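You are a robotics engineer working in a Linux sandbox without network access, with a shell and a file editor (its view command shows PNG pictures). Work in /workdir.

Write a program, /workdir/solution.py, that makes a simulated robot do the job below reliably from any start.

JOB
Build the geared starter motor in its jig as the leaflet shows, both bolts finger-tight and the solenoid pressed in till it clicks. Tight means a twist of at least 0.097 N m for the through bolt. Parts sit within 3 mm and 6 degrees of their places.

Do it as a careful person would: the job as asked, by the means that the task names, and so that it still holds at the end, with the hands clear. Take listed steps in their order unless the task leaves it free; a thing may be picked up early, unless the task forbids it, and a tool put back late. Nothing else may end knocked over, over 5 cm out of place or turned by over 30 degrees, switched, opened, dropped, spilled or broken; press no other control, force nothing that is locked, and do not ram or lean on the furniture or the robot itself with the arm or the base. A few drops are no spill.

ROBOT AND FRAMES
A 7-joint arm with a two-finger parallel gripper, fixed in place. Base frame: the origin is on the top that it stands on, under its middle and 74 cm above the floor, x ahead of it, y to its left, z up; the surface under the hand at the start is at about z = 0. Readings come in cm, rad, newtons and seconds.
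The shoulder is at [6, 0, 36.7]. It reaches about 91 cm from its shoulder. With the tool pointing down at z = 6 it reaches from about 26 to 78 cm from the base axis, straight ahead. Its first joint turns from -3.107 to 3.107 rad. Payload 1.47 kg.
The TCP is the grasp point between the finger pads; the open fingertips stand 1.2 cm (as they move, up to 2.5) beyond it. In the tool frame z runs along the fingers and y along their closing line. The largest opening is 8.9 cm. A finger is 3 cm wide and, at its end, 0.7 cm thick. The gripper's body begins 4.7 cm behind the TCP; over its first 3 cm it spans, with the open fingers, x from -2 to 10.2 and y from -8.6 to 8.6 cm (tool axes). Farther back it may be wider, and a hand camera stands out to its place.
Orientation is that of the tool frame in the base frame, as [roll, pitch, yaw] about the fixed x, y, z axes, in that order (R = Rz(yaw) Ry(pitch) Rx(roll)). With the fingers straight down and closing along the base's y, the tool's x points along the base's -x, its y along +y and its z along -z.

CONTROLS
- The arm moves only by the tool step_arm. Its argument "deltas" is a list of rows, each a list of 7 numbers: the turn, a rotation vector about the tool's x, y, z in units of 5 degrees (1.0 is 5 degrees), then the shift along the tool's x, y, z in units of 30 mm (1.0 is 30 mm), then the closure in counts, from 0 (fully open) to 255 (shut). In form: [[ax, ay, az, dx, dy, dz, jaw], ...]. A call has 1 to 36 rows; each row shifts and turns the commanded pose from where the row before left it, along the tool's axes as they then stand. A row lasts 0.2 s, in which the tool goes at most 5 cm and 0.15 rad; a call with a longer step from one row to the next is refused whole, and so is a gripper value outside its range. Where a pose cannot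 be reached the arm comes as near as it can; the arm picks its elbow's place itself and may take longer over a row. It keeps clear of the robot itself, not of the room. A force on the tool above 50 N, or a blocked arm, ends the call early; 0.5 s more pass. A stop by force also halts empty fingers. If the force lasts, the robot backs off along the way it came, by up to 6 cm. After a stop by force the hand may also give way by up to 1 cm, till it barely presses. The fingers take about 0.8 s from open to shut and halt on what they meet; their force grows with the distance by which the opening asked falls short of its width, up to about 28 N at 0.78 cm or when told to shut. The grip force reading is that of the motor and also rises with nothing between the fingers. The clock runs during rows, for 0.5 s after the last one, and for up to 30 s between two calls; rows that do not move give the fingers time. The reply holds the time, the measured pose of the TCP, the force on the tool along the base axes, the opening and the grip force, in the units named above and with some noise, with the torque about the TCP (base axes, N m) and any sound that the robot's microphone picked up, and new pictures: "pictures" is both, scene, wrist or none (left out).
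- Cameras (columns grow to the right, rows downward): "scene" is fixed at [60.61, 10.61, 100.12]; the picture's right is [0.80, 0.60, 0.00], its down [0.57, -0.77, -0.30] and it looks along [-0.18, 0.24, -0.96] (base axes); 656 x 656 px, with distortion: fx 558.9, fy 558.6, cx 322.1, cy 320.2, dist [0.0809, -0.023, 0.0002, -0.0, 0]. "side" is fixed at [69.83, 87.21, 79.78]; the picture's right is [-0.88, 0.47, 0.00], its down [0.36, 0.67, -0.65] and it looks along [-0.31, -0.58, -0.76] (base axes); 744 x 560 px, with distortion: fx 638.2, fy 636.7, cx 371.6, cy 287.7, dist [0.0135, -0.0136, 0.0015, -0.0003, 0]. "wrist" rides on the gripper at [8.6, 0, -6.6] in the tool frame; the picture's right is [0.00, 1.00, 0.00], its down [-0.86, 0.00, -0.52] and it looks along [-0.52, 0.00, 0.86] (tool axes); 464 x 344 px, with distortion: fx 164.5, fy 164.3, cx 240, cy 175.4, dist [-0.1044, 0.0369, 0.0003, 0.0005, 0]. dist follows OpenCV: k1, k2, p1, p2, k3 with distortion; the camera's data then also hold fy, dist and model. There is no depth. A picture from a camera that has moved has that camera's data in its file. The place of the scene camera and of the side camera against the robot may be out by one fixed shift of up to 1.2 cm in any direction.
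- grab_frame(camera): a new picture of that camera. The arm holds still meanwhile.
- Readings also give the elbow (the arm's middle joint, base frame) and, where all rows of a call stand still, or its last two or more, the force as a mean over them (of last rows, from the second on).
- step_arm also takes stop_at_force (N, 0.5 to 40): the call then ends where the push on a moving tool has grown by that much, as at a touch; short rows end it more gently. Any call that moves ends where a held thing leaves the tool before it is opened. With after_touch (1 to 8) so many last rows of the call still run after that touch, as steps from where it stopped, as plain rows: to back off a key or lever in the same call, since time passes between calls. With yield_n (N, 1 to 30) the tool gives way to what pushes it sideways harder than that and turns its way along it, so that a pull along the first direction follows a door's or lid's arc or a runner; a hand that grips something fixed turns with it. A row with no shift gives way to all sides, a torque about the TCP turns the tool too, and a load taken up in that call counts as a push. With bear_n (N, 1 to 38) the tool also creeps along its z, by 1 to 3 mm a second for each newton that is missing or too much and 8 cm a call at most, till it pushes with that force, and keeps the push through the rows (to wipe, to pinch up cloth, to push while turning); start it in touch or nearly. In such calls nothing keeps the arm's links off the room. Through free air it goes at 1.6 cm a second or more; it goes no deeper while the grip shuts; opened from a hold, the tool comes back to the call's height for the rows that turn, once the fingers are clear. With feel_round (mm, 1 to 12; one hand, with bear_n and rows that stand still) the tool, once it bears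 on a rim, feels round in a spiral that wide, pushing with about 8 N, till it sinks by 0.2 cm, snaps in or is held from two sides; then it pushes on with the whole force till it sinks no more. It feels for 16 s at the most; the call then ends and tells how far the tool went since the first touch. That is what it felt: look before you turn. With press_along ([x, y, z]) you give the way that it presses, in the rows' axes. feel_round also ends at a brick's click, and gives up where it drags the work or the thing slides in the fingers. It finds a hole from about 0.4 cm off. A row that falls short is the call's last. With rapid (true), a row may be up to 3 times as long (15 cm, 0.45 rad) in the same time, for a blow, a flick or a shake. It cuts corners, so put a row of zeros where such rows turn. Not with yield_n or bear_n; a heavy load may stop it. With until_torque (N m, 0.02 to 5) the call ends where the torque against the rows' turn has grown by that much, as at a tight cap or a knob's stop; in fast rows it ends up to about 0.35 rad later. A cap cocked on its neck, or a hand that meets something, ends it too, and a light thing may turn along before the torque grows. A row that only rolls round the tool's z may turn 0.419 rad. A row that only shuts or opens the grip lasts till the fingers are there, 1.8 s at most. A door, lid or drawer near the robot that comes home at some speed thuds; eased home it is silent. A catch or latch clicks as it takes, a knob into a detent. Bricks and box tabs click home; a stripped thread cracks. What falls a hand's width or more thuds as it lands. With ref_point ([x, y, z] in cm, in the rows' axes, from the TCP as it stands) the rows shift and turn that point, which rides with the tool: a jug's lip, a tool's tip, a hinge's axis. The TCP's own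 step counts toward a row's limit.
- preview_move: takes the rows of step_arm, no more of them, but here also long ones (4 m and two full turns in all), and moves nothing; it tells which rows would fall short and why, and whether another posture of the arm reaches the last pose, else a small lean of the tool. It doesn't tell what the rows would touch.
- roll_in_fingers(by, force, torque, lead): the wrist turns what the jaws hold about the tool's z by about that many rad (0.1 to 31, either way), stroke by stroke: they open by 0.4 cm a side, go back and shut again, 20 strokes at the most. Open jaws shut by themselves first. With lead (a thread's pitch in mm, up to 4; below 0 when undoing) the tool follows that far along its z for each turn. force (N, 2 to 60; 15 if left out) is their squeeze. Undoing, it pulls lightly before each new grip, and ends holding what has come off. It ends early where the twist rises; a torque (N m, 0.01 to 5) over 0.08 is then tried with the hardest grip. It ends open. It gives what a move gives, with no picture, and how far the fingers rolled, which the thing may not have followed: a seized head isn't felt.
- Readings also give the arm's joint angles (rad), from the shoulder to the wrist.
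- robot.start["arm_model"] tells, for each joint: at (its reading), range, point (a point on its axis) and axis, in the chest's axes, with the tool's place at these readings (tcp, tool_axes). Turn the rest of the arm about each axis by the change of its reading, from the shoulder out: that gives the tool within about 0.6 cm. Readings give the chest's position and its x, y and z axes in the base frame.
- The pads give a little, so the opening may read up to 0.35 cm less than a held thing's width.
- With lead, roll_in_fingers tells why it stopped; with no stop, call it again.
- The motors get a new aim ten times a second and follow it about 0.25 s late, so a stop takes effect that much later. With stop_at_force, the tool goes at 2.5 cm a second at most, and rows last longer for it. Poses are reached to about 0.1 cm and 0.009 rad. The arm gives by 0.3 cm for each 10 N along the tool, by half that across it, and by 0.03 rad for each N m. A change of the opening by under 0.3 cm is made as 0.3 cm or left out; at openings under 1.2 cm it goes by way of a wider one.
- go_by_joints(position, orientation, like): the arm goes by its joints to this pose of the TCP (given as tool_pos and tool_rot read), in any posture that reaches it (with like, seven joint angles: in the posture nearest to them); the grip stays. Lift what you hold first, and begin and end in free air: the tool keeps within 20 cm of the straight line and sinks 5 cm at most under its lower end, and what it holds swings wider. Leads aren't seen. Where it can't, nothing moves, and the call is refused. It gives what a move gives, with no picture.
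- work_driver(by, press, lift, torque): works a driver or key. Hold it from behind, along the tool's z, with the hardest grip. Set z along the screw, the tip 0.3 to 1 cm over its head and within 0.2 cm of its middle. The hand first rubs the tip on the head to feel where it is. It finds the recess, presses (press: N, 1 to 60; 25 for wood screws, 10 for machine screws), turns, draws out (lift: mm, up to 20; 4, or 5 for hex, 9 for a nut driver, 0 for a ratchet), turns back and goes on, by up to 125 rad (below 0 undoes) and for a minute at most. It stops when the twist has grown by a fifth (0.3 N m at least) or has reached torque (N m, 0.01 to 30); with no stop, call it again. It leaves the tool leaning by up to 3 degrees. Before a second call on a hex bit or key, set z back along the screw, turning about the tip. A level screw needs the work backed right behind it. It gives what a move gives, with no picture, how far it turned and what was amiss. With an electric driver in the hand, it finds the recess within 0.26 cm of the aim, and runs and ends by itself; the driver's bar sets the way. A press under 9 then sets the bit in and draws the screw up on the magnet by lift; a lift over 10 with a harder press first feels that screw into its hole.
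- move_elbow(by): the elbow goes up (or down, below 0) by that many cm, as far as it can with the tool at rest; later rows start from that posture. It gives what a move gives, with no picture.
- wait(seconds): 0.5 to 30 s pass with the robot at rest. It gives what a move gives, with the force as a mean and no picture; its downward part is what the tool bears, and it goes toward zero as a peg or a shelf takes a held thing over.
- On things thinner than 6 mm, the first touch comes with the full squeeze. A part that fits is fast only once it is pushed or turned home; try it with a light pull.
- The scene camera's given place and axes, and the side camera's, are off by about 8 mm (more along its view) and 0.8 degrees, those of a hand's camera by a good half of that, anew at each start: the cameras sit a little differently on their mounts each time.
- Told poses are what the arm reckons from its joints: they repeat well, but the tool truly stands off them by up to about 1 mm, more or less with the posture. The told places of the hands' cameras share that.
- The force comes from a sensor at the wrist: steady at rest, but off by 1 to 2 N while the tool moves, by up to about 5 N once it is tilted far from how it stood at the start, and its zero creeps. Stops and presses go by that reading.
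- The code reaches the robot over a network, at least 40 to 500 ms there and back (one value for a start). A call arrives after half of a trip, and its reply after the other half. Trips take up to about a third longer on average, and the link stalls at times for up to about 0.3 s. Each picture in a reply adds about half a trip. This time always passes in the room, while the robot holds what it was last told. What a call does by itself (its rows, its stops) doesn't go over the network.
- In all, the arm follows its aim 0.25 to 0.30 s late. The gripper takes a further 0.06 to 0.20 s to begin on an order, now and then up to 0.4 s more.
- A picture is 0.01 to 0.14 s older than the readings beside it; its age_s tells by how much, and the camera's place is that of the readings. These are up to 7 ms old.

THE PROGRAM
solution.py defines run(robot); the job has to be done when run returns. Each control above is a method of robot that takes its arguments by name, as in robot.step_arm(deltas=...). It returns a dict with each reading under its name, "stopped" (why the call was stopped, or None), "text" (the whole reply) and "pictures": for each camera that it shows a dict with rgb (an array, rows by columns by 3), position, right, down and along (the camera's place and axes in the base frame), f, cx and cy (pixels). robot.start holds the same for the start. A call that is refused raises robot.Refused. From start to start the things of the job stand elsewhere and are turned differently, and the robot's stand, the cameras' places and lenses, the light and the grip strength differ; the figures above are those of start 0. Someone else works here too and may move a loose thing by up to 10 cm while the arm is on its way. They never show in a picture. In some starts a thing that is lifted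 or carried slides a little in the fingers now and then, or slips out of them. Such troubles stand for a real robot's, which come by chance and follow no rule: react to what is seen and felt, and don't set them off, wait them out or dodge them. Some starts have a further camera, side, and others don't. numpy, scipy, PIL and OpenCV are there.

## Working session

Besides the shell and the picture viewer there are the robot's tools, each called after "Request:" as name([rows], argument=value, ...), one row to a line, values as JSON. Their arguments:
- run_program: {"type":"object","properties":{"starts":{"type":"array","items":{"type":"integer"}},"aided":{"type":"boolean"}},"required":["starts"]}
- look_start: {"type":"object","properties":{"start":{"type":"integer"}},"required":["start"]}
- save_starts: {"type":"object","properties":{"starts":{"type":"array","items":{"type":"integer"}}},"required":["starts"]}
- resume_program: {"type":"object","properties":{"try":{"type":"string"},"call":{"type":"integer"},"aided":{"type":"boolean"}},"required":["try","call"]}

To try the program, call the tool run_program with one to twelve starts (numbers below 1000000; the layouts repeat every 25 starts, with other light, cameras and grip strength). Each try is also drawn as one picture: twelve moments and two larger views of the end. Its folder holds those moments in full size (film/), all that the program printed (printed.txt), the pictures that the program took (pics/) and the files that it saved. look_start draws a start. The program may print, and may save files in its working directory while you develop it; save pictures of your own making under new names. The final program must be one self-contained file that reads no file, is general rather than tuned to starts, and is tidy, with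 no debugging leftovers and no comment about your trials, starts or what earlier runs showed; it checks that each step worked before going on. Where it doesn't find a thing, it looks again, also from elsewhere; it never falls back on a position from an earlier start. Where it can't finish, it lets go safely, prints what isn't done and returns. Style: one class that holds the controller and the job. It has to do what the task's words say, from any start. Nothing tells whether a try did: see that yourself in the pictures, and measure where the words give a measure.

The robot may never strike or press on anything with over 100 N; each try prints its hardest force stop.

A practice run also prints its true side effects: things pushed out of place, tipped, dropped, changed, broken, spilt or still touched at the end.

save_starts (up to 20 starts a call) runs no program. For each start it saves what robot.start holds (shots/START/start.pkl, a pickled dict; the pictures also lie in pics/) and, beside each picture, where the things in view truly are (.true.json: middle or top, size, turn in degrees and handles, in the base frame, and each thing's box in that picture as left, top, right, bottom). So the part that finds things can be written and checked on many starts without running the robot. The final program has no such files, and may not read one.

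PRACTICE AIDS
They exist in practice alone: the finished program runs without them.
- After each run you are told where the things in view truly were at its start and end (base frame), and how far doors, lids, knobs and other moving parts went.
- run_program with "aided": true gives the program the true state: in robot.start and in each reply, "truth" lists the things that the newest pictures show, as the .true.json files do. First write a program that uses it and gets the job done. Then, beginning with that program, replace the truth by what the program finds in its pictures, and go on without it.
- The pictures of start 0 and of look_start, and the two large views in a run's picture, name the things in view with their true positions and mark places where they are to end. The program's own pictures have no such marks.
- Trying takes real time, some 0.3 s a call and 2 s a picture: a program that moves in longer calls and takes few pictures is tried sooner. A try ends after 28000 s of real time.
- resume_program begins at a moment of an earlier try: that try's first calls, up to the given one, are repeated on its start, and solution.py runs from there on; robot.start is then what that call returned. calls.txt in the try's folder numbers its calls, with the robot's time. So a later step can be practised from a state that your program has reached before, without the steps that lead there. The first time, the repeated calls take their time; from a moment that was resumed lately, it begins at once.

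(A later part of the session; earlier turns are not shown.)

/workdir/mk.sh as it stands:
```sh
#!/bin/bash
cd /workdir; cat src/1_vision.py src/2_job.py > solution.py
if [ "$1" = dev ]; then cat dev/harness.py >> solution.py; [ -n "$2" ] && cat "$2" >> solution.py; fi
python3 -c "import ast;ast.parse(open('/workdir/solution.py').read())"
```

```bash
cd /workdir && sed -n 400,730p src/1_vision.py; cat dev/harness.py | head -80
```

```text
        weights /= max(weights.sum(), 1e-9)
        body = (drawing != WOOD).astype(np.float32)
        rim = cv2.dilate(body, np.ones((2 * halo + 1,) * 2)) - body
        score = np.zeros((2 * steps + 1,) * 2, np.float32)
        for colour in np.flatnonzero(areas):
            kernel = (drawing == colour) / areas[colour] - 0.6 * rim / max(rim.sum(), 1)
            score += weights[colour] * cv2.matchTemplate(ground[colour], kernel.astype(np.float32),
                                                         cv2.TM_CCORR)
        scores.append(score)
    return np.array(scores), cell


def colour_search(view, shape, poses, radius, others=(), count=1):
    """The best fits by colour, out of the poses and their level shifts."""
    scores, cell = colour_scores(view, shape, poses, radius, others)
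    best, which = scores.max(0), scores.argmax(0)
    steps, size = len(best) // 2, np.ptp(shape.points, axis=0).max()
    fits = []
    for _ in range(count):
        row, column = np.unravel_index(best.argmax(), best.shape)
        move = shift((column - steps) * cell, (row - steps) * cell)
        fits.append(Fit(move @ poses[which[row, column]], float(best[row, column])))
        cv2.circle(best, (int(column), int(row)), int(min(size, 4) / cell), -1, -1)
    return fits


def colour_locate(views, shape, poses, radius, others):
    """Shifts poses with a common middle in space to where they fit all views best by colour.
    Returns the fits, the best first."""
    middle, line = middle_of(Thing(shape, poses[0])), np.linspace(-radius, radius, 21)
    moves = np.stack(np.meshgrid(line, line, line), -1).reshape(-1, 3)
    lowest = np.array([apply(pose, shape.points)[:, 2].min() for pose in poses])
    total = np.minimum(lowest[:, None] + moves[:, 2] + 0.4, 0).astype(np.float32) / 10
    for view in views:
        scores, cell = colour_scores(view, shape, poses, 1.6 * radius, others)
        sight = middle - view.pose[:3, 3]
        level = (sight + moves) * sight[2] / (sight + moves)[:, 2:] - sight
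        steps = scores.shape[1] // 2
        column, row = np.clip(np.round(level[:, :2] / cell).astype(int), -steps, steps).T + steps
        total += scores[:, row, column] / len(views)
    fits = [Fit(shift(*moves[row.argmax()]) @ pose, float(row.max())) for pose, row in zip(poses, total)]
    return sorted(fits, key=lambda fit: -fit.score)


def angle_step(shape):
    """The turn that makes about as much of a difference to any model."""
    return min(2.5 / height_of(shape), 0.4)


def stances(shape, middle, tilts, spins=(0.0,)):
    """Poses of a model round its middle, tilted by the given angles towards all sides."""
    poses = []
    for tilt in tilts:
        count = max(round(2 * np.pi * np.sin(tilt) / angle_step(shape)), 1)
        poses += [shift(*middle) @ turn(z=2 * np.pi * i / count) @ turn(y=tilt) @ turn(z=spin)
                  @ shift(z=-height_of(shape) / 2) for i in range(count) for spin in spins]
    return poses


def traces(view, shape, centres, known, supports, earlier=None):
    """Points round the centres where the view has the colours of a part, the likeliest first.
    It leaves out what is known, given as sets of points, and what is as in an earlier picture."""
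    mask = np.ones(view.image.shape[:2], np.float32)
    if earlier is not None:
        now, then = (cv2.GaussianBlur(image, (0, 0), 1) + 30 for image in (view.image, earlier))
        mask *= np.abs(np.log(now / then)).max(-1) > 0.1
    for points in known:
        cv2.fillConvexPoly(mask, cv2.convexHull(np.int32(project(view, points) + 0.5)), 0)
    view, eye = view._replace(maps=[mask * colour for colour in view.maps]), view.pose[:3, 3]
    fits = [fit for centre in centres for fit in
            colour_search(view, shape, stances(shape, centre + UP, (0, 1.5, np.pi)), 11.5, count=2)]
    points = []
    for fit in sorted(fits, key=lambda fit: -fit.score):
        sight = middle_of(Thing(shape, fit.pose)) - eye
        depth = min(cast(supports, eye, unit(sight[None]))[0][0] - 1, np.linalg.norm(sight))
        point = eye + depth * unit(sight)
        if fit.score > 0.15 and all(np.linalg.norm(point - other) > 4 for other in points):
            points.append(point)
    return points


def share_in_view(view, thing, others):
    """How much of a thing lies in the picture with nothing else before it."""
    points, eye = apply(thing.pose, thing.model.points[::3]), view.pose[:3, 3]
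    cover = cast([*others, *view.hand], eye, unit(points - eye), 0.3)[0]
    return np.mean(in_picture(view, project(view, points)) & (cover > np.linalg.norm(points - eye, axis=1)))


def visible_edges(view, thing, others):
    """The model's edge points that the view shows, their normals in the picture, and
    whether the picture should get darker (1), lighter (-1) or just change (0) along them."""
    shape, pose = thing
    eye = view.pose[:3, 3]
    local_eye = apply(inverse(pose), eye)
    points, tangents = [shape.points], [shape.tangents]
    for p in shape.prisms:
        x, y, r = p.circles[0]
        away = np.hypot(local_eye[0] - x, local_eye[1] - y)
        if len(p.circles) == 1 and away > r + 1:
            angles = (np.arctan2(local_eye[1] - y, local_eye[0] - x)
                      + np.array([-1, 1]) * np.arccos(r / away))
            for height in np.arange(p.low + 0.4, p.high - 0.25, 0.4):
                points.append(r * heading(angles) + (x, y, height))
                tangents.append([UP, UP])
    points, tangents = apply(pose, np.vstack(points)), np.vstack(tangents) @ pose[:3, :3].T
    distance, rays = np.linalg.norm(points - eye, axis=1), unit(points - eye)
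    keep = in_picture(view, project(view, points))
    keep &= cast([thing], eye, rays, -0.04)[0] > distance - 0.4
    keep &= cast([*others, *view.hand], eye, rays, 0.15)[0] > distance
    keep &= points[:, 2] > 0.17
    points, tangents, rays = points[keep], tangents[keep], rays[keep]
    sideways = unit(np.cross(rays, tangents)) * 0.1
    before, after = (cast([thing, *others], eye, unit(points + s * sideways - eye))[1]
                     for s in (-1, 1))
    pixels = project(view, points)
    normals = unit(project(view, points + 0.01 * tangents) - pixels)[:, ::-1] * (1, -1)
    normals *= np.sign(((project(view, points + sideways) - pixels) * normals).sum(1))[:, None]
    contrast = np.log(BRIGHTNESS[before] / BRIGHTNESS[after])
    polarity = np.where(np.abs(contrast) > 0.5, np.sign(contrast), 0)
    for p in shape.prisms:
        for x, y, r, chamfer in p.holes:
            if chamfer > 0.05:
                outward = points - apply(pose, (x, y, p.high - chamfer))
                on_hole = np.linalg.norm(outward, axis=1) < r + 0.001
                polarity[on_hole] = -np.sign((outward * sideways).sum(1))[on_hole]
    keep = (before != after) | (polarity != 0)
    return points[keep], normals[keep], polarity[keep]


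def edge_strength(difference, polarity):
    size = np.sqrt((difference ** 2).mean(-1))
    return size * (difference.sum(-1) * polarity >= 0)


def edge_scan(view, thing, others, moves):
    """The pose, out of the given moves of the thing, whose outline lies best on edges."""
    points, normals, polarity = visible_edges(view, thing, others)
    if len(points) < 6:
        return thing.pose
    pixels = project(view, np.array([apply(move, points) for move in moves]))
    strength = edge_strength(sample(view.image, pixels - normals)
                             - sample(view.image, pixels + normals), polarity)
    return moves[(strength / (strength + 25)).sum(1).argmax()] @ thing.pose


def match_edges(view, thing, others, span):
    """Looks for each visible model edge within span pixels along its normal."""
    points, normals, polarity = visible_edges(view, thing, others)
    if not len(points):
        return Match(points, normals, normals, polarity, 0)
    offsets = np.arange(-span - 0.75, span + 0.76, 0.25)
    pixels = project(view, points)
    profile = sample(view.image, pixels[:, None] + offsets[:, None] * normals[:, None],
                     cv2.INTER_CUBIC)
    strength = edge_strength(profile[:, :-6] - profile[:, 6:], polarity[:, None])
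    left, middle, right = strength[:, :-2], strength[:, 1:-1], strength[:, 2:]
    offsets = offsets[4:-4]
    peaks = middle * ((middle >= left) & (middle >= right))
    at = np.arange(len(points)), (peaks * np.exp(-(offsets / span) ** 2)).argmax(1)
    bend = np.minimum(left[at] - 2 * middle[at] + right[at], -1e-6)
    offset = offsets[at[1]] + 0.125 * np.clip((left[at] - right[at]) / bend, -1, 1)
    ok = peaks[at] > 8
    found = pixels + offset[:, None] * normals
    return Match(points[ok], found[ok], normals[ok], polarity[ok], len(points))


def misfit(view, match, move, bloom):
    """Pixels from the moved model edges to the found ones; bright areas bloom a little."""
    error = project(view, apply(move, match.points)) - match.found
    return (error * match.normals).sum(1) + bloom * match.polarity


def robust_solve(residuals, x, sigmas, scale):
    """Gauss-Newton steps with Cauchy weights and a prior round zero; sigma 0 fixes a value."""
    x, free = x.copy(), np.flatnonzero(sigmas)
    prior = 1 / sigmas[free] ** 2
    base = residuals(x)
    jacobian = np.stack([(residuals(x + 1e-4 * np.eye(len(x))[i]) - base) / 1e-4 for i in free], 1)
    step = np.zeros(len(free))
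    for _ in range(5):
        weights = 1 / (scale ** 2 + (base + jacobian @ step) ** 2) / 4
        step = -np.linalg.solve((jacobian.T * weights) @ jacobian + np.diag(prior),
                                (jacobian.T * weights) @ base + prior * x[free])
    x[free] += step
    return x


def fit_pose(views, thing, others, sigmas, spans=(3, 2, 1.5, 1.5), frame=None):
    """Fits a pose to the edges in the views. Sigmas tell how far it may be off, along and
    about the axes of the frame. The score is the share of its visible edges that are there."""
    if frame is None:
        frame = shift(*middle_of(thing))

    def move(x):
        return frame @ shift(*x[:3]) @ turn(*x[3:6]) @ inverse(frame)

    x, score = np.zeros(7), 0.0
    for span in spans:
        moved, back = Thing(thing.model, move(x) @ thing.pose), inverse(move(x))
        matches = [match_edges(view, moved, others, span) for view in views]
        if sum(len(match.points) for match in matches) < 8:
            return Fit(thing.pose, 0.0)

        def residuals(y):
            return np.concatenate([misfit(view, match, move(y) @ back, y[6])
                                   for view, match in zip(views, matches)])

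        x = robust_solve(residuals, x, np.r_[sigmas, 0.1], span / 4)
        score = np.sum(np.abs(residuals(x)) < 0.9) / sum(match.expected for match in matches)
    return Fit(move(x) @ thing.pose, float(score))


def scan_level(view, thing, others, radius):
    """Edge scan over level shifts."""
    pixel = np.linalg.norm(thing.pose[:3, 3] - view.pose[:3, 3]) / view.focal[0]
    line = np.linspace(-radius, radius, 2 * min(int(radius / pixel) + 1, 12) + 1)
    return edge_scan(view, thing, others, [shift(x, y) for x in line for y in line])


def scan_yaw(view, thing, others, period):
    """The turn of a thing about its own axis that puts most of its edges on edges."""
    def strength(pose):
        points, normals, polarity = visible_edges(view, Thing(thing.model, pose), others)
        if not len(points):
            return 0.0
        pixels = project(view, points)[None]
        value = edge_strength(sample(view.image, pixels - normals)
                              - sample(view.image, pixels + normals), polarity)
        return np.mean(value / (value + 25))

    return max((thing.pose @ turn(z=a) for a in np.arange(0, period, 0.09)), key=strength)


def scan_shank(views, pose, others):
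    """Tilts a bolt about its head, so that its shank lies where the views have its colour."""
    line = np.arange(-0.24, 0.25, 0.012)
    poses = [turn_about(apply(pose, 12.1 * UP), (a, b, 0)) @ pose for a in line for b in line]
    points, scores = np.array([apply(pose, np.outer(np.arange(0.4, 9, 0.7), UP)) for pose in poses]), 0
    for view in views:
        sight = points - view.pose[:3, 3]
        cover = cast([*others, *view.hand], view.pose[:3, 3], unit(sight).reshape(-1, 3))[0]
        seen = cover.reshape(points.shape[:2]) > np.linalg.norm(sight, axis=-1)
        left, middle, right = (sample(view.maps[GOLD], project(view, points + side * unit(np.cross(sight, UP))))
                               for side in (-0.55, 0, 0.55))
        scores = scores + np.where(seen, middle - (left + right) / 3, 0.25).mean(1)
    return poses[scores.argmax()]


def find_any_way_up(views, shape, period, point, guesses, others):
    """The pose of a part near a point, however it lies, from views from several sides;
    None if it is not there. The guesses are tried by their edges alone."""
    def refined(fit):
        for step in angle_step(shape) * np.array([0.5, 0.3, 0.15]):
            middle, angles = middle_of(Thing(shape, fit.pose)), (0, -step, step)
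            poses = [turn_about(middle, fit.pose[:3, :3] @ vector) @ fit.pose
                     for vector in itertools.product(angles, angles, angles if period else [0])]
            fit = colour_locate(views, shape, poses, 0.8, others)[0]
        return fit

    def likeliest(tilts, count):
        poses = stances(shape, centre, tilts, np.arange(0, max(period, 0.1), 0.53))
        fits = []
        for fit in colour_locate(views, shape, poses, 2.0, others):
            if all(fit.pose[:3, 2] @ other.pose[:3, 2] < 0.85 for other in fits):
                fits.append(fit)
        return fits[:count]

    def possible(pose):
        gaps = [np.linalg.norm(middle_of(Thing(shape, pose)) - middle_of(other))
                for other in others if other.model is shape]
        points = apply(pose, shape.points)
        rests = min(points[:, 2].min(), clearance(points, others)) < 0.6
        return rests and points[:, 2].min() > -0.4 and min(gaps, default=np.inf) > 1.4

    rough = max((colour_locate(views, shape, stances(shape, point + up * UP, (0, 1.0, 1.6, np.pi)),
                               3.0, others)[0] for up in (-3, 0, 3, 6) if point[2] + up > -1),
                key=lambda fit: fit.score)
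    centre = middle_of(Thing(shape, rough.pose))
    tilts = np.linspace(0, np.pi, 2 * round(np.pi / 2 / angle_step(shape)) + 1)
    leads = [(refined(lead), True) for lead in likeliest(tilts, 5)]
    if shape is PLANET:
        # It is too small to show its tilt well, so flat and on edge are tried as they are.
        leads += [(lead, False) for tilt in (0, np.pi / 2) for lead in likeliest([tilt], 8)]
    for pose in guesses:
        drawn = fit_pose(views, Thing(shape, pose), others, [1, 1, 1, 0.4, 0.4, 0.3], (16, 12, 10, 8, 6, 5))
        leads.append((Fit(drawn.pose, 0.36), True))
    for pose, view in itertools.product(guesses, views):
        pose = scan_level(view, Thing(shape, pose), others, 2.2)
        pose = scan_yaw(view, Thing(shape, pose), others, period) if period else pose
        leads.append((Fit(pose, 0.36), True))
        if shape is BOLT:
            head = fit_pose(views, Thing(BOLT_HEAD, pose), others, [0.5, 0.5, 0.5, 0, 0, 0.2], (6, 4, 3, 2))
            leads.append((Fit(scan_shank(views, head.pose, others), 0.6), True))
    best = Fit(None, 0.0)
    for lead, may_tilt in leads:
        sigmas = [0.4, 0.4, 0.4, 0.2 * may_tilt, 0.2 * may_tilt, 0.2]
        fit = fit_pose(views, Thing(shape, lead.pose), others, sigmas, (4, 3, 3, 2, 1.5, 1.5))
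        score = fit.score ** 2 * lead.score * (1.0 if may_tilt else 1.5)
        if fit.score > 0.45 and fit.score * lead.score > 0.2 and possible(fit.pose) and score > best.score:
            best = Fit(fit.pose, score)
    return best.pose


def calibrate(views, jig, others):
    """The error of the hand camera's mount and the jig's pose, from views of the jig.

    Each view comes with the jig's pose as it appears in that view alone."""
    def mount(x):
        return shift(*x[:3]) @ turn(*x[3:6])

    def place(x):
        return shift(*x[6:8]) @ jig @ turn(z=x[8])

    def corrected(view, x):
        return view._replace(pose=view.pose @ mount(x))

    x = np.zeros(10)
    sigmas = np.array([0.6, 0.6, 0.6, 0.012, 0.012, 0.012, 3, 3, 0.1, 0.2])
    matches = [(match_edges(view, Thing(JIG, seen), others, 2), seen) for view, seen in views]
    for span in (8, 3, 2, 1.5, 1.5):
        def residuals(y):
            return np.concatenate([misfit(corrected(view, y), match, place(y) @ inverse(seen), y[9])
                                   for (view, _), (match, seen) in zip(views, matches)])

        x = robust_solve(residuals, x, sigmas, span / 4)
        error = np.median(np.abs(residuals(x)))
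        matches = [(match_edges(corrected(view, x), Thing(JIG, place(x)), others, min(span, 3)),
                    place(x)) for view, _ in views]
    return mount(x), place(x), error


# ================================================================== DEV HARNESS
import pickle, traceback, functools, os, time
np.set_printoptions(precision=3, suppress=True, linewidth=220)
_SKIP = ('t', 'tool_pos', 'tool_rot', 'wrist_force', 'torque', 'grip_width', 'gripper_force', 'joint angles', 'elbow', 'chest position', 'chest axes', 'taken', 'mean force')
_G = dict(n=0, truth=None, b=None, views=[], pic=0)
def _p6(T):
    l = swing(UP, T[:3, 2]); return np.r_[T[:3, 3], np.degrees(l[:2]), np.degrees(yaw_of(turn(*-l) @ T))].round(2)
class _Log:
    def __init__(s, r): s.r = r; s.start = r.start; s.Refused = r.Refused
    def __getattr__(s, name):
        f = getattr(s.r, name)
        def g(**k):
            try: o = f(**k)
            except s.Refused as e:
                print('   REFUSED', name, e); _G['n'] += 1; raise
            _G['n'] += 1
            if o.get('pictures'): _G['pic'] = _G['n']
            if o.get('truth') and o.get('pictures'): _G['truth'] = o['truth']
            a = {x: (len(y) if x == 'deltas' else np.round(y, 2).tolist() if isinstance(y, (list, float)) else y) for x, y in k.items() if x not in ('like', 'position', 'orientation')}
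            ex = [l for l in o['text'].split('\n') if l.split(':')[0] not in _SKIP and not l.startswith('joints allow')]
            if 'tool_pos' in o:
                print(f"  #{_G['n']} t{o['t']} {name[:4]}", *[f'{x[:4]}={y}' for x, y in a.items()], 'p', o['tool_pos'], 'F', o['wrist_force'], 'Tz', o['torque'][2], 'w', o['grip_width'], o['gripper_force'], 'e', round(o['elbow'][2]), *[o['joint angles']] * ('short by' in o['text']), *[x.split(': the force on the tool changed by')[0] for x in ex])
            else: print(f"  #{_G['n']}", name, a, *ex)
            return o
        return g
def _wrapf(name, after):
    f = globals()[name]
    @functools.wraps(f)
    def g(*a, **k):
        r = f(*a, **k); after(r, *a, **k); return r
    globals()[name] = g
def _wrapm(name, after=None, before=None):
    f = getattr(StarterBuilder, name, None)
    if f is None: return
    def g(s, *a, **k):
        if before: before(s, *a, **k)
        try: r = f(s, *a, **k)
        except Trouble as e:
            if not getattr(e, 'told', 0): print('!! TROUBLE in', name, _G['n'], ':', e); e.told = 1
            raise
        if after: after(s, r, *a, **k)
        return r
    setattr(StarterBuilder, name, g)
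def _mname(m):
    return next((p.name.rstrip(' 123') for p in PARTS.values() if p.model is m), 'jig' if m is JIG else 'through bolt' if m is BOLT_HEAD else '?')
def _fit_after(r, views, thing, others, sigmas, *a, **k):
    if views[0].focal[0] > 300 or _G.get('quiet'): return
    n = _mname(thing.model); tr = ''
    c = apply(r.pose, (0, 0, thing.model.points[:, 2].max() / 2))
    T = [t for t in (_G['truth'] or []) if t['name'] == n]
    if T:
        t = min(T, key=lambda t: np.linalg.norm(c - t['centre'])); tr = f"truth {t['centre']} foot {t['foot_top_z'][0]} yaw {t['yaw']} tilt {t['tilt']}"
    print(f"    fit {n} {r.score:.2f}", _p6(r.pose), 'd', (r.pose[:3, 3] - thing.pose[:3, 3]).round(2), tr)
    _G['views'].append((_G['pic'], n, r.pose, r.score))
_wrapf('fit_pose', _fit_after)
_wrapf('calibrate', lambda r, *a: print('CAL mount', r[0][:3, 3], Rotation.from_matrix(r[0][:3, :3]).as_rotvec(), 'jig', _p6(r[1]), 'err', round(r[2], 3)))
_PICS = {}
def _state(s):
    d = {k: (v.copy() if isinstance(v, (dict, set, list)) else v) for k, v in s.__dict__.items() if k not in ('robot', 'reply', 'fixed', 'held', 'loose', 'hints', 'hold', 'first_pictures')}
    d['hold'] = s.hold and tuple(s.hold); d['hints'] = [(_mname(x.model), x.pose) for x in s.hints]
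    d['loose'] = [(_mname(x.model), *x[1:]) for x in s.loose]
    d['fixed'] = [t.pose for t in s.fixed]; d['held'] = s.held and s.held.name
    return d
def _keep(s, v, *a, **k):
    _PICS[_G['n']] = dict(pose=v.pose, focal=v.focal, centre=v.centre, dist=v.dist, png=cv2.imencode('.png', v.image.astype(np.uint8))[1], wrist=bool(v.hand), state=_state(s), truth=_G['truth'])
_wrapm('look', _keep); _wrapm('overview', _keep)
_STATES = {}
def _mark(tag):
    def f(s, part=None, *a, **k):
        print(f"== {tag} {part.name if part else ''} after call {_G['n']}"); _STATES[_G['n']] = _state(s)
    return f
for _n in ('pick', 'place', 'recover', 'screw', 'press_home', 'set_down', 'put_back', 'search'): _wrapm(_n, before=_mark(_n))
_wrapm('see_held', lambda s, r, *a, **k: print('    in hand', _p6(turn(x=np.pi) @ s.in_hand)))
_wrapm('plan_grasp', lambda s, r, p, seen: print('    grasp' if r[0].usual and r[1] else '!! GRASP', _G['n'], 'u' * r[0].usual, 'lean', round(np.degrees(np.arccos(-(seen.pose @ r[0].tool)[2, 2].clip(-1, 1))) * np.sign((seen.pose @ r[0].tool)[2, 0])), 'w', r[0].width, 'in', r[1], round(_p6(turn(x=np.pi) @ inverse(r[0].tool))[4])))
def _loose(s, r, *a, **k):
    now = [(_mname(x.model), *_p6(x.pose).round(1).tolist(), round(x.score, 2)) for x in s.loose]; old = _G.get('loose', []); _G['loose'] = now
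    df = lambda A, B: [a for a in A if not any(a[0] == b[0] and abs(a[1] - b[1]) + abs(a[2] - b[2]) < 3 for b in B)]
    if df(now, old) or df(old, now): print('LOOSE +', df(now, old), '-', df(old, now))
```

```bash
cd /workdir && sleep 240; cat /tmp/ins.txt | cut -c1-150 | tail -30; ./mk.sh dev; sed -n 80,130p dev/harness.py | cut -c1-220; cat dev/sum.sh
```

```text
197
(('021_start6', 70, 'planet gear 1', 'False'), 'none')
(('021_start6', 426, 'brush plate', 'at'), 'err 3.53 tilt 180/0 seated False z 0.7')
(('021_start9', 109, 'planet gear 1', 'at'), 'err 2.19 tilt 54/0 seated False z 1.3')
(('021_start9', 204, 'planet gear 3', 'at'), 'err 2.42 tilt 57/0 seated False z 1.3')
(('021_start9', 216, 'planet gear 3', 'at'), 'err 2.39 tilt 54/0 seated False z 1.3')
(('021_start9', 227, 'planet gear 3', 'at'), 'err 2.25 tilt 53/0 seated False z 1.3')
(('021_start9', 240, 'planet gear 3', 'at'), 'err 3.08 tilt 90/0 seated False z 1.3')
(('022_start0', 122, 'planet gear 2', 'at'), 'none')
(('022_start23', 351, 'brush plate', 'at'), 'FALSE POSITIVE')
(('022_start23', 442, 'end cover', 'False'), 'none')
(('022_start23', 637, 'end cover', 'False'), 'none')
(('022_start24', 72, 'planet gear 2', 'False'), 'none')
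(('023_start30', 192, 'field casing', 'at'), 'err 0.31 tilt 90/90 seated False z 3.1')
(('025_start40', 82, 'planet gear 3', 'False'), 'none')
(('025_start41', 38, 'drive shaft', 'at'), 'err 6.94 tilt 179/0 seated False z 3.5')
    if df(now, old) or df(old, now): print('LOOSE +', df(now, old), '-', df(old, now))
def _loose0(s, *a, **k): _G['loose'] = [(_mname(x.model), *_p6(x.pose).round(1).tolist(), round(x.score, 2)) for x in s.loose]
def _quiet(name):
    f = getattr(StarterBuilder, name)
    def g(s, *a, **k):
        q = _G.get('quiet', 0); _G['quiet'] = 1
        if not q: _loose0(s)
        try: return f(s, *a, **k)
        finally:
            _G['quiet'] = q
            if not q and name != 'inspect': _loose(s, None)
    setattr(StarterBuilder, name, g)
_quiet('inspect'); _quiet('survey'); _quiet('review'); _quiet('calibrate_hand_camera')
def _inspected(s, r, part, point):
    T = [t for t in _G['truth'] or [] if part.name.startswith(t['name'])]
    t = min(T, key=lambda t: np.linalg.norm(point - t['centre'])) if T else None
    x = s.loose[-1] if r and part.name not in s.built else None
    if x: _G['views'].append((_G['pic'], _mname(x.model), x.pose, 1))
    print('!! INSPECT', _G['n'], *(('at', apply(inverse(s.jig), middle_of(x)).round(1), 'tilt', round(np.degrees(tilt_of(x.pose))), 'err', t and (middle_of(x) - t['centre']).round(1), t and t['tilt']) if x else (r, apply
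_wrapm('inspect', _inspected)
def _true_in_hand(s, *a, **k):
    if not s.held: return
    c = middle_of(Thing(s.held.model, s.tool @ s.in_hand)); T = [t for t in _G['truth'] or [] if s.held.name.startswith(t['name'])]
    if T:
        t = min(T, key=lambda t: np.linalg.norm(c - t['centre'])); d = (t['centre'] - c) @ s.tool[:3, :3]
        e = round(np.degrees(tilt_of(s.tool @ s.in_hand)))
        if np.linalg.norm(d) > .22 or min(abs(t['tilt'] - e), abs(180 - t['tilt'] - e)) > 1: print('!! SLID', s.held.name, 'call', _G['n'], d.round(2), 'tilt', t['tilt'], e)
_wrapm('see_held', before=_true_in_hand)
_wrapm('lower', lambda s, r, e, h, *a, **k: print('    GAP', round((s.tool @ s.in_hand)[2, 3] - h[2, 3], 2), 'off', ((s.tool @ s.in_hand)[:2, 3] - h[:2, 3]).round(2)))
_wrapm('see_built', lambda s, r, v, p, *a, **k: print('    SEEN', p.name, _p6(r.pose), round(r.score, 2)))
_wrapm('shank_in_view', lambda s, r, *a: print('    shank' if r > .9 else '!! SHANK', _G['n'], round(r, 2)))
_wrapm('see_carrier', lambda s, r, *a, **k: print('    carrier', round(np.degrees(yaw_of(r)), 1), [t['yaw'] for t in _G['truth'] or [] if t['name'] == 'drive shaft']))
def _restore(b, d):
    d = dict(d); b.held = PARTS.get(d.pop('held')); b.loose = [Sighting(next(p.model for p in PARTS.values() if p.name.startswith(x[0])), *x[1:]) for x in d.pop('loose')]; [d.pop(k, 0) for k in ('tool', 'opening', 'aim',
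    h = d.pop('hold', None); b.hold = h and Grip(*h); b.hints = [Thing(next(p.model for p in PARTS.values() if p.name.startswith(x[0])), x[1]) for x in d.pop('hints', [])]; b.first_pictures = {'scene': None}
    b.fixed = [Thing(m, p) for m, p in zip((STAND, RACKS, LEAFLET), d.pop('fixed'))]; b.__dict__.update(d)
def _main(b): b.work()
def run(robot):
    b = StarterBuilder(_Log(robot)); _G['b'] = b; t0 = time.process_time()
    try: _main(b)
    except Exception: print('!! CRASH', *[l for l in traceback.format_exc().split('\n') if '^^' not in l and '~~' not in l][-8:], sep='\n')
    finally:
        pickle.dump(dict(pics=_PICS, fits=_G['views'], states=_STATES), open('dbg.pkl', 'wb'))
    print('END cpu', round(time.process_time() - t0)); print(' ' * 3000)
#!/bin/bash
# sum.sh 015 016 ... : short digest of runs
for r in "$@"; do for d in /workdir/runs/${r}*; do echo "### $(basename $d) $(grep -oE '#[0-9]+ t[0-9]+' $d/printed.txt | tail -1)"
grep -E "^!!|^Stopped|^The |^== (set_down|put_back)|short by|REFUSED|heard: [^st]|left the|Error|passed its limit|^  File.*in [a-z]" $d/printed.txt | sed 's/  */ /g; s/ step delt=[0-9]*//; s/ F \[[^]]*\] Tz [^ ]*//; s/; the commanded pose.*//; s/!! TROUBLE in/!!/; s/ after call//; s/the held thing left the tool/LEFT/; s/^!! //; s/\[ /[/g; s/ \]/]/g' | grep -v "the arm was stopped on its way" | awk '{k=($1=="GRASP")?"G":$0} k!=p{print} {p=k}' | cut -c1-${W:-150} | head -${N:-40}
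echo "probes $(awk '/^== place/{n=0} /stop=8/{n++} /GAP/{printf "%d%s ",n,($2>.2||$2<-.2)?"("$2")":""}' $d/printed.txt)"
done; done
```

Request:
run_program(starts=[50,51,52,53,54,55,56,57,58,59,60,61])

```text
start 50: the program ran to its end; ended at 891 s after 289 calls; force stops 0; side effects: none; picture: runs/029_start50/film.png
truly, at the start (base frame, cm): drive shaft middle [42.1, 65.5, 3.5], turned 52.0 degrees; planet gear middle [16.6, 31.4, 0.5], turned 155.0 degrees; planet gear middle [39.8, 17.5, 0.5], turned 145.0 degrees; planet gear middle [48.2, 8.9, 0.5], turned -81.0 degrees; ring gear middle [33.0, 19.2, 1.2], turned -32.0 degrees; gear shield middle [19.0, 12.4, 0.7], turned 176.0 degrees; armature middle [19.7, 51.0, 7.6], turned 90.0 degrees; field casing middle [20.1, 1.1, 4.1], turned 4.0 degrees; brush plate middle [42.2, 38.5, 0.7], turned -93.0 degrees; end cover middle [31.8, 8.4, 1.6], turned -151.0 degrees; through bolt middle [29.2, 60.5, 6.3], turned 90.0 degrees; through bolt middle [22.8, 60.5, 6.3], turned 90.0 degrees; solenoid middle [35.3, 51.0, 7.9], turned 90.0 degrees; leaflet middle [3.1, 44.1, 13.3], turned 89.0 degrees
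truly, at the end (base frame, cm): drive shaft middle [25.0, 34.0, 4.5], turned 91.0 degrees; planet gear middle [25.7, 32.9, 7.5], turned -84.0 degrees; planet gear middle [23.7, 34.0, 7.5], turned 160.0 degrees; planet gear middle [25.7, 35.2, 7.5], turned -35.0 degrees; ring gear middle [25.1, 34.1, 7.2], turned -2.0 degrees; gear shield middle [25.1, 34.1, 8.8], turned -48.0 degrees; armature middle [25.0, 34.1, 11.9], turned 60.0 degrees; field casing middle [25.1, 34.1, 10.1], turned 65.0 degrees; brush plate middle [25.1, 34.1, 14.8], turned -90.0 degrees; end cover middle [25.0, 34.0, 16.1], turned -91.0 degrees; through bolt middle [25.0, 30.0, 11.3], turned 126.0 degrees; through bolt middle [25.0, 38.0, 11.3], turned 41.0 degrees; solenoid middle [30.6, 34.0, 8.5], turned 90.0 degrees; leaflet middle [3.1, 44.1, 13.3], turned 89.0 degrees

start 51: the program ran to its end; ended at 967 s after 309 calls; force stops 0; side effects: none; picture: runs/029_start51/film.png
truly, at the start (base frame, cm): drive shaft middle [72.7, 19.2, 3.5], turned 82.0 degrees; planet gear middle [24.6, -16.9, 0.5], turned -15.0 degrees; planet gear middle [30.0, 7.2, 0.5], turned 167.0 degrees; planet gear middle [42.7, 21.4, 0.5], turned -125.0 degrees; ring gear middle [59.1, 1.4, 1.2], turned -130.0 degrees; gear shield middle [40.7, -23.7, 0.7], turned 142.0 degrees; armature middle [50.0, 22.2, 7.6], turned 45.0 degrees; field casing middle [30.3, -6.6, 4.1], turned -118.0 degrees; brush plate middle [50.7, -6.7, 0.7], turned 143.0 degrees; end cover middle [11.8, -17.8, 1.6], turned 10.0 degrees; through bolt middle [63.4, 22.2, 6.3], turned 45.0 degrees; through bolt middle [58.9, 26.7, 6.3], turned 45.0 degrees; solenoid middle [61.0, 11.1, 7.9], turned 45.0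 degrees; leaflet middle [30.8, 31.1, 13.3], turned 37.0 degrees
truly, at the end (base frame, cm): drive shaft middle [41.8, 6.4, 4.5], turned 165.0 degrees; planet gear middle [43.1, 6.7, 7.5], turned 30.0 degrees; planet gear middle [40.8, 7.3, 7.5], turned 152.0 degrees; planet gear middle [41.4, 5.1, 7.5], turned -125.0 degrees; ring gear middle [41.8, 6.4, 7.2], turned -56.0 degrees; gear shield middle [41.8, 6.4, 8.8], turned -174.0 degrees; armature middle [41.8, 6.4, 11.9], turned 28.0 degrees; field casing middle [41.8, 6.3, 10.1], turned -87.0 degrees; brush plate middle [41.8, 6.3, 14.8], turned -136.0 degrees; end cover middle [41.7, 6.4, 16.1], turned 44.0 degrees; through bolt middle [38.9, 3.5, 11.3], turned 84.0 degrees; through bolt middle [44.5, 9.2, 11.3], turned 55.0 degrees; solenoid middle [45.7, 2.4, 8.5], turned 45.0 degrees; leaflet middle [30.8, 31.1, 13.3], turned 37.0 degrees

start 52: the program ran to its end; ended at 991 s after 315 calls; force stops 0; side effects: none; picture: runs/029_start52/film.png
truly, at the start (base frame, cm): drive shaft middle [65.1, 2.4, 3.5], turned 170.0 degrees; planet gear middle [55.3, 7.0, 0.5], turned 93.0 degrees; planet gear middle [40.4, -11.7, 0.5], turned 110.0 degrees; planet gear middle [40.6, 16.9, 0.5], turned 21.0 degrees; ring gear middle [30.7, -16.9, 1.2], turned -149.0 degrees; gear shield middle [35.4, -23.8, 0.7], turned 58.0 degrees; armature middle [50.0, 22.2, 7.6], turned 45.0 degrees; field casing middle [21.0, -8.3, 4.1], turned 131.0 degrees; brush plate middle [48.1, -8.8, 0.7], turned -76.0 degrees; end cover middle [11.8, -20.2, 1.6], turned -172.0 degrees; through bolt middle [63.4, 22.2, 6.3], turned 45.0 degrees; through bolt middle [58.9, 26.7, 6.3], turned 45.0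 degrees; solenoid middle [61.0, 11.1, 7.9], turned 45.0 degrees; leaflet middle [31.1, 31.3, 13.3], turned 42.0 degrees
truly, at the end (base frame, cm): drive shaft middle [41.8, 6.4, 4.5], turned -75.0 degrees; planet gear middle [43.1, 6.7, 7.5], turned 17.0 degrees; planet gear middle [41.4, 5.0, 7.5], turned -160.0 degrees; planet gear middle [40.8, 7.3, 7.5], turned 37.0 degrees; ring gear middle [41.7, 6.3, 7.2], turned -90.0 degrees; gear shield middle [41.7, 6.4, 8.8], turned 101.0 degrees; armature middle [41.8, 6.4, 11.9], turned 29.0 degrees; field casing middle [41.7, 6.4, 10.1], turned 175.0 degrees; brush plate middle [41.8, 6.4, 14.8], turned 45.0 degrees; end cover middle [41.7, 6.4, 16.1], turned -135.0 degrees; through bolt middle [38.9, 3.5, 11.3], turned 79.0 degrees; through bolt middle [44.5, 9.2, 11.3], turned 56.0 degrees; solenoid middle [45.7, 2.4, 8.5], turned 44.0 degrees; leaflet middle [31.1, 31.3, 13.3], turned 42.0 degrees

start 53: the program ran to its end; ended at 1305 s after 425 calls; force stops 0; side effects: none; picture: runs/029_start53/film.png
truly, at the start (base frame, cm): drive shaft middle [27.8, -25.8, 3.5], turned 162.0 degrees; planet gear middle [38.4, -62.6, 0.5], turned 106.0 degrees; planet gear middle [34.5, -30.0, 0.5], turned 118.0 degrees; planet gear middle [16.3, -25.5, 0.5], turned -30.0 degrees; ring gear middle [35.1, -40.4, 1.2], turned -29.0 degrees; gear shield middle [30.8, -68.4, 0.7], turned -100.0 degrees; armature middle [14.7, -19.0, 7.6], turned 90.0 degrees; field casing middle [11.2, -54.3, 4.1], turned -76.0 degrees; brush plate middle [34.5, -53.4, 0.7], turned -154.0 degrees; end cover middle [17.0, -70.1, 1.6], turned 162.0 degrees; through bolt middle [24.2, -9.5, 6.3], turned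 90.0 degrees; through bolt middle [17.8, -9.5, 6.3], turned 90.0 degrees; solenoid middle [30.3, -19.0, 7.9], turned 90.0 degrees
truly, at the end (base frame, cm): armature middle [20.0, -36.0, 11.9], turned 90.0 degrees; field casing middle [20.0, -36.0, 10.1], turned -153.0 degrees; brush plate middle [20.1, -36.0, 14.8], turned 180.0 degrees; end cover middle [20.0, -36.0, 16.1], turned -91.0 degrees; through bolt middle [20.0, -40.0, 11.3], turned -22.0 degrees; through bolt middle [20.0, -32.0, 11.3], turned 22.0 degrees; solenoid middle [25.6, -36.0, 8.5], turned 90.0 degrees; leaflet middle [-8.2, -44.9, 13.3], turned 99.0 degrees

start 54: the program ran to its end; ended at 946 s after 284 calls; force stops 0; side effects: none; picture: runs/029_start54/film.png
truly, at the start (base frame, cm): drive shaft middle [55.1, 1.4, 3.5], turned 134.0 degrees; planet gear middle [35.6, -6.2, 0.5], turned 166.0 degrees; planet gear middle [33.3, -21.9, 0.5], turned 122.0 degrees; planet gear middle [76.5, -12.1, 0.5], turned -51.0 degrees; ring gear middle [60.1, -11.4, 1.2], turned 71.0 degrees; gear shield middle [67.8, -16.6, 0.7], turned 84.0 degrees; armature middle [27.4, -6.6, 7.6], turned 135.0 degrees; field casing middle [50.5, -31.1, 4.1], turned 85.0 degrees; brush plate middle [67.4, -33.3, 0.7], turned -86.0 degrees; end cover middle [58.5, -45.4, 1.6], turned 56.0 degrees; through bolt middle [27.4, 6.9, 6.3], turned 135.0 degrees; through bolt middle [22.8, 2.3, 6.3], turned 135.0 degrees; solenoid middle [38.4, 4.4, 7.9], turned 135.0 degrees
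truly, at the end (base frame, cm): drive shaft middle [43.2, -14.9, 4.5], turned -104.0 degrees; planet gear middle [42.8, -13.6, 7.5], turned -42.0 degrees; planet gear middle [44.5, -15.2, 7.5], turned 124.0 degrees; planet gear middle [42.3, -15.8, 7.5], turned -21.0 degrees; ring gear middle [43.2, -14.9, 7.2], turned 71.0 degrees; gear shield middle [43.2, -14.9, 8.8], turned 84.0 degrees; armature middle [43.1, -14.9, 11.9], turned 134.0 degrees; field casing middle [43.2, -14.9, 10.1], turned 100.0 degrees; brush plate middle [43.1, -14.9, 14.9], turned -135.0 degrees; end cover middle [43.1, -14.9, 16.1], turned 134.0 degrees; through bolt middle [46.0, -17.7, 11.3], turned 32.0 degrees; through bolt middle [40.3, -12.0, 11.3], turned 71.0 degrees; solenoid middle [47.1, -10.9, 8.5], turned 134.0 degrees; leaflet middle [27.2, -37.3, 13.3], turned 129.0 degrees

start 55: the program ran to its end; ended at 1187 s after 366 calls; force stops 0; side effects: none; picture: runs/029_start55/film.png
truly, at the start (base frame, cm): drive shaft middle [45.9, 57.2, 3.5], turned -163.0 degrees; planet gear middle [26.9, 17.2, 0.5], turned -77.0 degrees; planet gear middle [41.2, 35.9, 0.5], turned 27.0 degrees; planet gear middle [15.7, 36.5, 0.5], turned 154.0 degrees; ring gear middle [47.1, 21.6, 1.2], turned -1.0 degrees; gear shield middle [30.5, 1.0, 0.7], turned -29.0 degrees; armature middle [19.7, 51.0, 7.6], turned 90.0 degrees; field casing middle [19.5, 14.0, 4.1], turned -31.0 degrees; brush plate middle [38.2, 23.6, 0.7], turned 61.0 degrees; end cover middle [43.3, 9.5, 1.6], turned 24.0 degrees; through bolt middle [29.2, 60.5, 6.3], turned 90.0 degrees; through bolt middle [22.8, 60.5, 6.3], turned 90.0 degrees; solenoid middle [35.3, 51.0, 7.9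], turned 90.0 degrees; leaflet middle [-0.5, 45.0, 13.3], turned 97.0 degrees
truly, at the end (base frame, cm): ring gear middle [25.1, 34.0, 7.2], turned 29.0 degrees; gear shield middle [25.1, 34.1, 8.8], turned 32.0 degrees; armature middle [25.1, 34.0, 11.9], turned 74.0 degrees; field casing middle [25.1, 34.0, 10.1], turned 160.0 degrees; brush plate middle [25.0, 34.0, 14.9], turned 180.0 degrees; end cover middle [25.0, 34.0, 16.1], turned 89.0 degrees; through bolt middle [25.0, 30.0, 11.3], turned 138.0 degrees; through bolt middle [25.0, 38.0, 11.3], turned 57.0 degrees; solenoid middle [30.6, 34.0, 8.5], turned 91.0 degrees; leaflet middle [-0.5, 45.0, 13.3], turned 97.0 degrees

start 56: the program ran to its end; ended at 1027 s after 285 calls; force stops 0; side effects: none; picture: runs/029_start56/film.png
truly, at the start (base frame, cm): drive shaft middle [35.8, 13.5, 3.5], turned 81.0 degrees; planet gear middle [34.8, 4.6, 0.5], turned 90.0 degrees; planet gear middle [30.4, 1.4, 0.5], turned -142.0 degrees; planet gear middle [52.5, 38.2, 0.5], turned 66.0 degrees; ring gear middle [25.9, 11.3, 1.2], turned 34.0 degrees; gear shield middle [52.9, 13.7, 0.7], turned -42.0 degrees; armature middle [24.7, 46.0, 7.6], turned 90.0 degrees; field casing middle [19.5, 1.0, 4.1], turned 51.0 degrees; brush plate middle [48.1, 29.6, 0.7], turned 101.0 degrees; end cover middle [39.1, -5.7, 1.6], turned 179.0 degrees; through bolt middle [34.2, 55.5, 6.3], turned 90.0 degrees; through bolt middle [27.8, 55.5, 6.3], turned 90.0 degrees; solenoid middle [40.3, 46.0, 7.9], turned 90.0 degrees; leaflet middle [9.6, 39.6, 13.3], turned 95.0 degrees
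truly, at the end (base frame, cm): drive shaft middle [30.0, 29.0, 4.5], turned 90.0 degrees; planet gear middle [30.7, 30.2, 7.5], turned 151.0 degrees; planet gear middle [30.7, 27.8, 7.5], turned -52.0 degrees; planet gear middle [28.7, 29.1, 7.5], turned 21.0 degrees; ring gear middle [30.1, 29.1, 7.2], turned 64.0 degrees; gear shield middle [30.1, 29.1, 8.8], turned -12.0 degrees; armature middle [30.1, 29.1, 11.9], turned 77.0 degrees; field casing middle [30.1, 29.1, 10.1], turned 96.0 degrees; brush plate middle [30.0, 29.1, 14.8], turned -178.0 degrees; end cover middle [30.0, 29.0, 16.1], turned -91.0 degrees; through bolt middle [30.0, 25.0, 11.3], turned 132.0 degrees; through bolt middle [30.0, 33.0, 11.3], turned 42.0 degrees; solenoid middle [35.6, 29.0, 8.5], turned 90.0 degrees; leaflet middle [9.6, 39.6, 13.3], turned 95.0 degrees

start 57: the program ran to its end; ended at 941 s after 292 calls; force stops 0; side effects: none; picture: runs/029_start57/film.png
truly, at the start (base frame, cm): drive shaft middle [39.0, -4.5, 3.5], turned 108.0 degrees; planet gear middle [60.0, -12.6, 0.5], turned 114.0 degrees; planet gear middle [76.6, -17.5, 0.5], turned 141.0 degrees; planet gear middle [57.2, -18.0, 0.5], turned 8.0 degrees; ring gear middle [50.2, 4.7, 1.2], turned -94.0 degrees; gear shield middle [55.0, -6.9, 0.7], turned 88.0 degrees; armature middle [27.4, -6.6, 7.6], turned 135.0 degrees; field casing middle [51.9, -37.1, 4.1], turned 16.0 degrees; brush plate middle [68.5, -16.2, 0.7], turned 70.0 degrees; end cover middle [69.4, -31.0, 1.6], turned 125.0 degrees; through bolt middle [27.4, 6.9, 6.3], turned 135.0 degrees; through bolt middle [22.8, 2.3, 6.3], turned 135.0 degrees; solenoid middle [38.4, 4.4, 7.9], turned 135.0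 degrees
truly, at the end (base frame, cm): drive shaft middle [43.2, -14.9, 4.5], turned 134.0 degrees; planet gear middle [42.2, -15.8, 7.5], turned 145.0 degrees; planet gear middle [42.9, -13.6, 7.5], turned 67.0 degrees; planet gear middle [44.5, -15.3, 7.5], turned 10.0 degrees; ring gear middle [43.2, -14.9, 7.2], turned -108.0 degrees; gear shield middle [43.2, -14.8, 8.8], turned 29.0 degrees; armature middle [43.2, -14.8, 11.9], turned 134.0 degrees; field casing middle [43.2, -14.9, 10.1], turned 31.0 degrees; brush plate middle [43.1, -14.8, 14.8], turned 45.0 degrees; end cover middle [43.1, -14.9, 16.1], turned 134.0 degrees; through bolt middle [46.0, -17.7, 11.3], turned 33.0 degrees; through bolt middle [40.3, -12.0, 11.3], turned 68.0 degrees; solenoid middle [47.1, -10.9, 8.5], turned 135.0 degrees; leaflet middle [32.4, -41.5, 13.3], turned 134.0 degrees

start 58: the program ran to its end; ended at 1085 s after 327 calls; force stops 0; side effects: none; picture: runs/029_start58/film.png
truly, at the start (base frame, cm): drive shaft middle [31.8, 34.8, 3.5], turned 168.0 degrees; planet gear middle [68.7, 27.3, 0.5], turned 107.0 degrees; planet gear middle [73.6, 29.9, 0.5], turned -32.0 degrees; planet gear middle [67.1, 15.8, 0.5], turned -165.0 degrees; ring gear middle [34.7, 48.1, 1.2], turned -113.0 degrees; gear shield middle [43.8, 52.6, 0.7], turned 24.0 degrees; armature middle [24.0, 24.7, 7.6], turned -180.0 degrees; field casing middle [71.0, 49.6, 4.1], turned 45.0 degrees; brush plate middle [52.2, 23.6, 0.7], turned -109.0 degrees; end cover middle [59.0, 40.9, 1.6], turned -141.0 degrees; through bolt middle [14.5, 34.2, 6.3], turned -180.0 degrees; through bolt middle [14.5, 27.8, 6.3], turned -180.0 degrees; solenoid middle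 [24.0, 40.3, 7.9], turned -180.0 degrees; leaflet middle [37.5, 0.8, 13.3], turned -167.0 degrees
truly, at the end (base frame, cm): drive shaft middle [41.0, 30.0, 4.5], turned 60.0 degrees; planet gear middle [39.8, 30.7, 7.5], turned 61.0 degrees; planet gear middle [41.0, 28.7, 7.5], turned 44.0 degrees; planet gear middle [42.2, 30.7, 7.5], turned -31.0 degrees; ring gear middle [41.0, 30.1, 7.2], turned -129.0 degrees; gear shield middle [41.0, 30.1, 8.8], turned 7.0 degrees; armature middle [41.0, 30.1, 11.9], turned 166.0 degrees; field casing middle [41.0, 30.2, 10.1], turned 46.0 degrees; brush plate middle [41.0, 30.0, 14.8], turned -90.0 degrees; end cover middle [41.0, 30.0, 16.1], turned 180.0 degrees; through bolt middle [45.0, 30.0, 11.3], turned 81.0 degrees; through bolt middle [37.0, 30.0, 11.3], turned 38.0 degrees; solenoid middle [41.0, 35.6, 8.5], turned 179.0 degrees; leaflet middle [37.5, 0.8, 13.3], turned -167.0 degrees

start 59: the program ran to its end; ended at 1121 s after 336 calls; force stops 0; side effects: none; picture: runs/029_start59/film.png
truly, at the start (base frame, cm): drive shaft middle [44.1, 39.3, 3.5], turned -168.0 degrees; planet gear middle [21.4, 43.3, 0.5], turned 147.0 degrees; planet gear middle [16.5, 23.1, 0.5], turned -12.0 degrees; planet gear middle [35.2, -4.7, 0.5], turned -34.0 degrees; ring gear middle [40.8, 17.7, 1.2], turned 153.0 degrees; gear shield middle [42.3, 7.3, 0.7], turned 75.0 degrees; armature middle [19.7, 51.0, 7.6], turned 90.0 degrees; field casing middle [23.5, 19.5, 4.1], turned -97.0 degrees; brush plate middle [33.1, 6.4, 0.7], turned 77.0 degrees; end cover middle [20.5, 5.9, 1.6], turned -76.0 degrees; through bolt middle [29.2, 60.5, 6.3], turned 90.0 degrees; through bolt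 middle [22.8, 60.5, 6.3], turned 90.0 degrees; solenoid middle [35.3, 51.0, 7.9], turned 90.0 degrees
truly, at the end (base frame, cm): drive shaft middle [25.0, 34.0, 4.5], turned -148.0 degrees; planet gear middle [25.7, 35.3, 7.5], turned 147.0 degrees; planet gear middle [25.8, 32.9, 7.5], turned 18.0 degrees; planet gear middle [23.7, 34.0, 7.5], turned -21.0 degrees; ring gear middle [25.1, 34.1, 7.2], turned -145.0 degrees; gear shield middle [25.1, 34.1, 8.8], turned 121.0 degrees; armature middle [25.0, 34.1, 11.9], turned 71.0 degrees; field casing middle [25.1, 34.1, 10.1], turned -82.0 degrees; brush plate middle [25.0, 34.1, 14.8], turned 180.0 degrees; end cover middle [25.0, 34.0, 16.1], turned -90.0 degrees; through bolt middle [25.0, 30.0, 11.3], turned 142.0 degrees; through bolt middle [25.0, 38.0, 11.3], turned 97.0 degrees; solenoid middle [30.6, 34.0, 8.5], turned 92.0 degrees; leaflet middle [2.4, 44.8, 13.3], turned 87.0 degrees

start 60: the program ran to its end; ended at 1414 s after 420 calls; force stops 0; side effects: none; picture: runs/029_start60/film.png
truly, at the start (base frame, cm): drive shaft middle [34.1, 13.7, 3.5], turned -11.0 degrees; planet gear middle [60.0, -1.7, 0.5], turned -41.0 degrees; planet gear middle [41.5, -16.3, 0.5], turned -5.0 degrees; planet gear middle [57.4, 4.1, 0.5], turned -39.0 degrees; ring gear middle [34.8, -25.0, 1.2], turned -104.0 degrees; gear shield middle [50.1, -10.4, 0.7], turned -133.0 degrees; armature middle [50.0, 22.2, 7.6], turned 45.0 degrees; field casing middle [32.8, -0.7, 4.1], turned 154.0 degrees; brush plate middle [38.9, -7.4, 0.7], turned 46.0 degrees; end cover middle [18.9, -20.5, 1.6], turned -71.0 degrees; through bolt middle [63.4, 22.2, 6.3], turned 45.0 degrees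; through bolt middle [58.9, 26.7, 6.3], turned 45.0 degrees; solenoid middle [61.0, 11.1, 7.9], turned 45.0 degrees
truly, at the end (base frame, cm): drive shaft middle [41.8, 6.4, 4.5], turned -76.0 degrees; planet gear middle [41.4, 5.1, 7.5], turned 19.0 degrees; planet gear middle [40.8, 7.4, 7.5], turned -38.0 degrees; planet gear middle [43.1, 6.7, 7.5], turned -78.0 degrees; ring gear middle [41.8, 6.4, 7.2], turned -14.0 degrees; gear shield middle [41.8, 6.4, 8.8], turned -101.0 degrees; armature middle [41.8, 6.4, 11.9], turned 27.0 degrees; field casing middle [41.9, 6.4, 10.1], turned 169.0 degrees; brush plate middle [41.7, 6.3, 14.8], turned 45.0 degrees; end cover middle [41.7, 6.4, 16.1], turned 45.0 degrees; through bolt middle [38.9, 3.5, 11.3], turned 146.0 degrees; through bolt middle [44.5, 9.2, 11.3], turned -176.0 degrees; solenoid middle [45.7, 2.4, 8.5], turned 46.0 degrees; leaflet middle [32.0, 33.0, 13.3], turned 44.0 degrees

start 61: the program ran to its end; ended at 931 s after 289 calls; force stops 0; side effects: none; picture: runs/029_start61/film.png
truly, at the start (base frame, cm): drive shaft middle [49.9, 20.3, 3.5], turned -122.0 degrees; planet gear middle [62.1, -19.3, 0.5], turned 99.0 degrees; planet gear middle [44.9, -17.1, 0.5], turned -37.0 degrees; planet gear middle [70.9, -37.6, 0.5], turned -63.0 degrees; ring gear middle [69.4, -13.7, 1.2], turned 26.0 degrees; gear shield middle [61.2, -32.1, 0.7], turned -158.0 degrees; armature middle [30.9, 4.0, 7.6], turned 135.0 degrees; field casing middle [58.5, 7.4, 4.1], turned -175.0 degrees; brush plate middle [77.1, -29.1, 0.7], turned 154.0 degrees; end cover middle [73.1, -2.6, 1.6], turned -143.0 degrees; through bolt middle [30.9, 17.5, 6.3], turned 135.0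 degrees; through bolt middle [26.4, 12.9, 6.3], turned 135.0 degrees; solenoid middle [41.9, 15.1, 7.9], turned 135.0 degrees; leaflet middle [26.6, -24.1, 13.3], turned 134.0 degrees
truly, at the end (base frame, cm): drive shaft middle [46.7, -4.3, 4.5], turned -105.0 degrees; planet gear middle [46.4, -3.0, 7.5], turned 69.0 degrees; planet gear middle [48.0, -4.6, 7.5], turned -96.0 degrees; planet gear middle [45.7, -5.2, 7.5], turned -168.0 degrees; ring gear middle [46.7, -4.3, 7.2], turned 101.0 degrees; gear shield middle [46.6, -4.3, 8.8], turned -122.0 degrees; armature middle [46.7, -4.3, 11.9], turned 121.0 degrees; field casing middle [46.7, -4.3, 10.1], turned 170.0 degrees; brush plate middle [46.7, -4.3, 14.8], turned 135.0 degrees; end cover middle [46.7, -4.3, 16.1], turned -46.0 degrees; through bolt middle [49.5, -7.1, 11.3], turned 29.0 degrees; through bolt middle [43.8, -1.4, 11.3], turned -14.0 degrees; solenoid middle [50.6, -0.3, 8.5], turned 134.0 degrees; leaflet middle [26.6, -24.1, 13.3], turned 134.0 degrees
```

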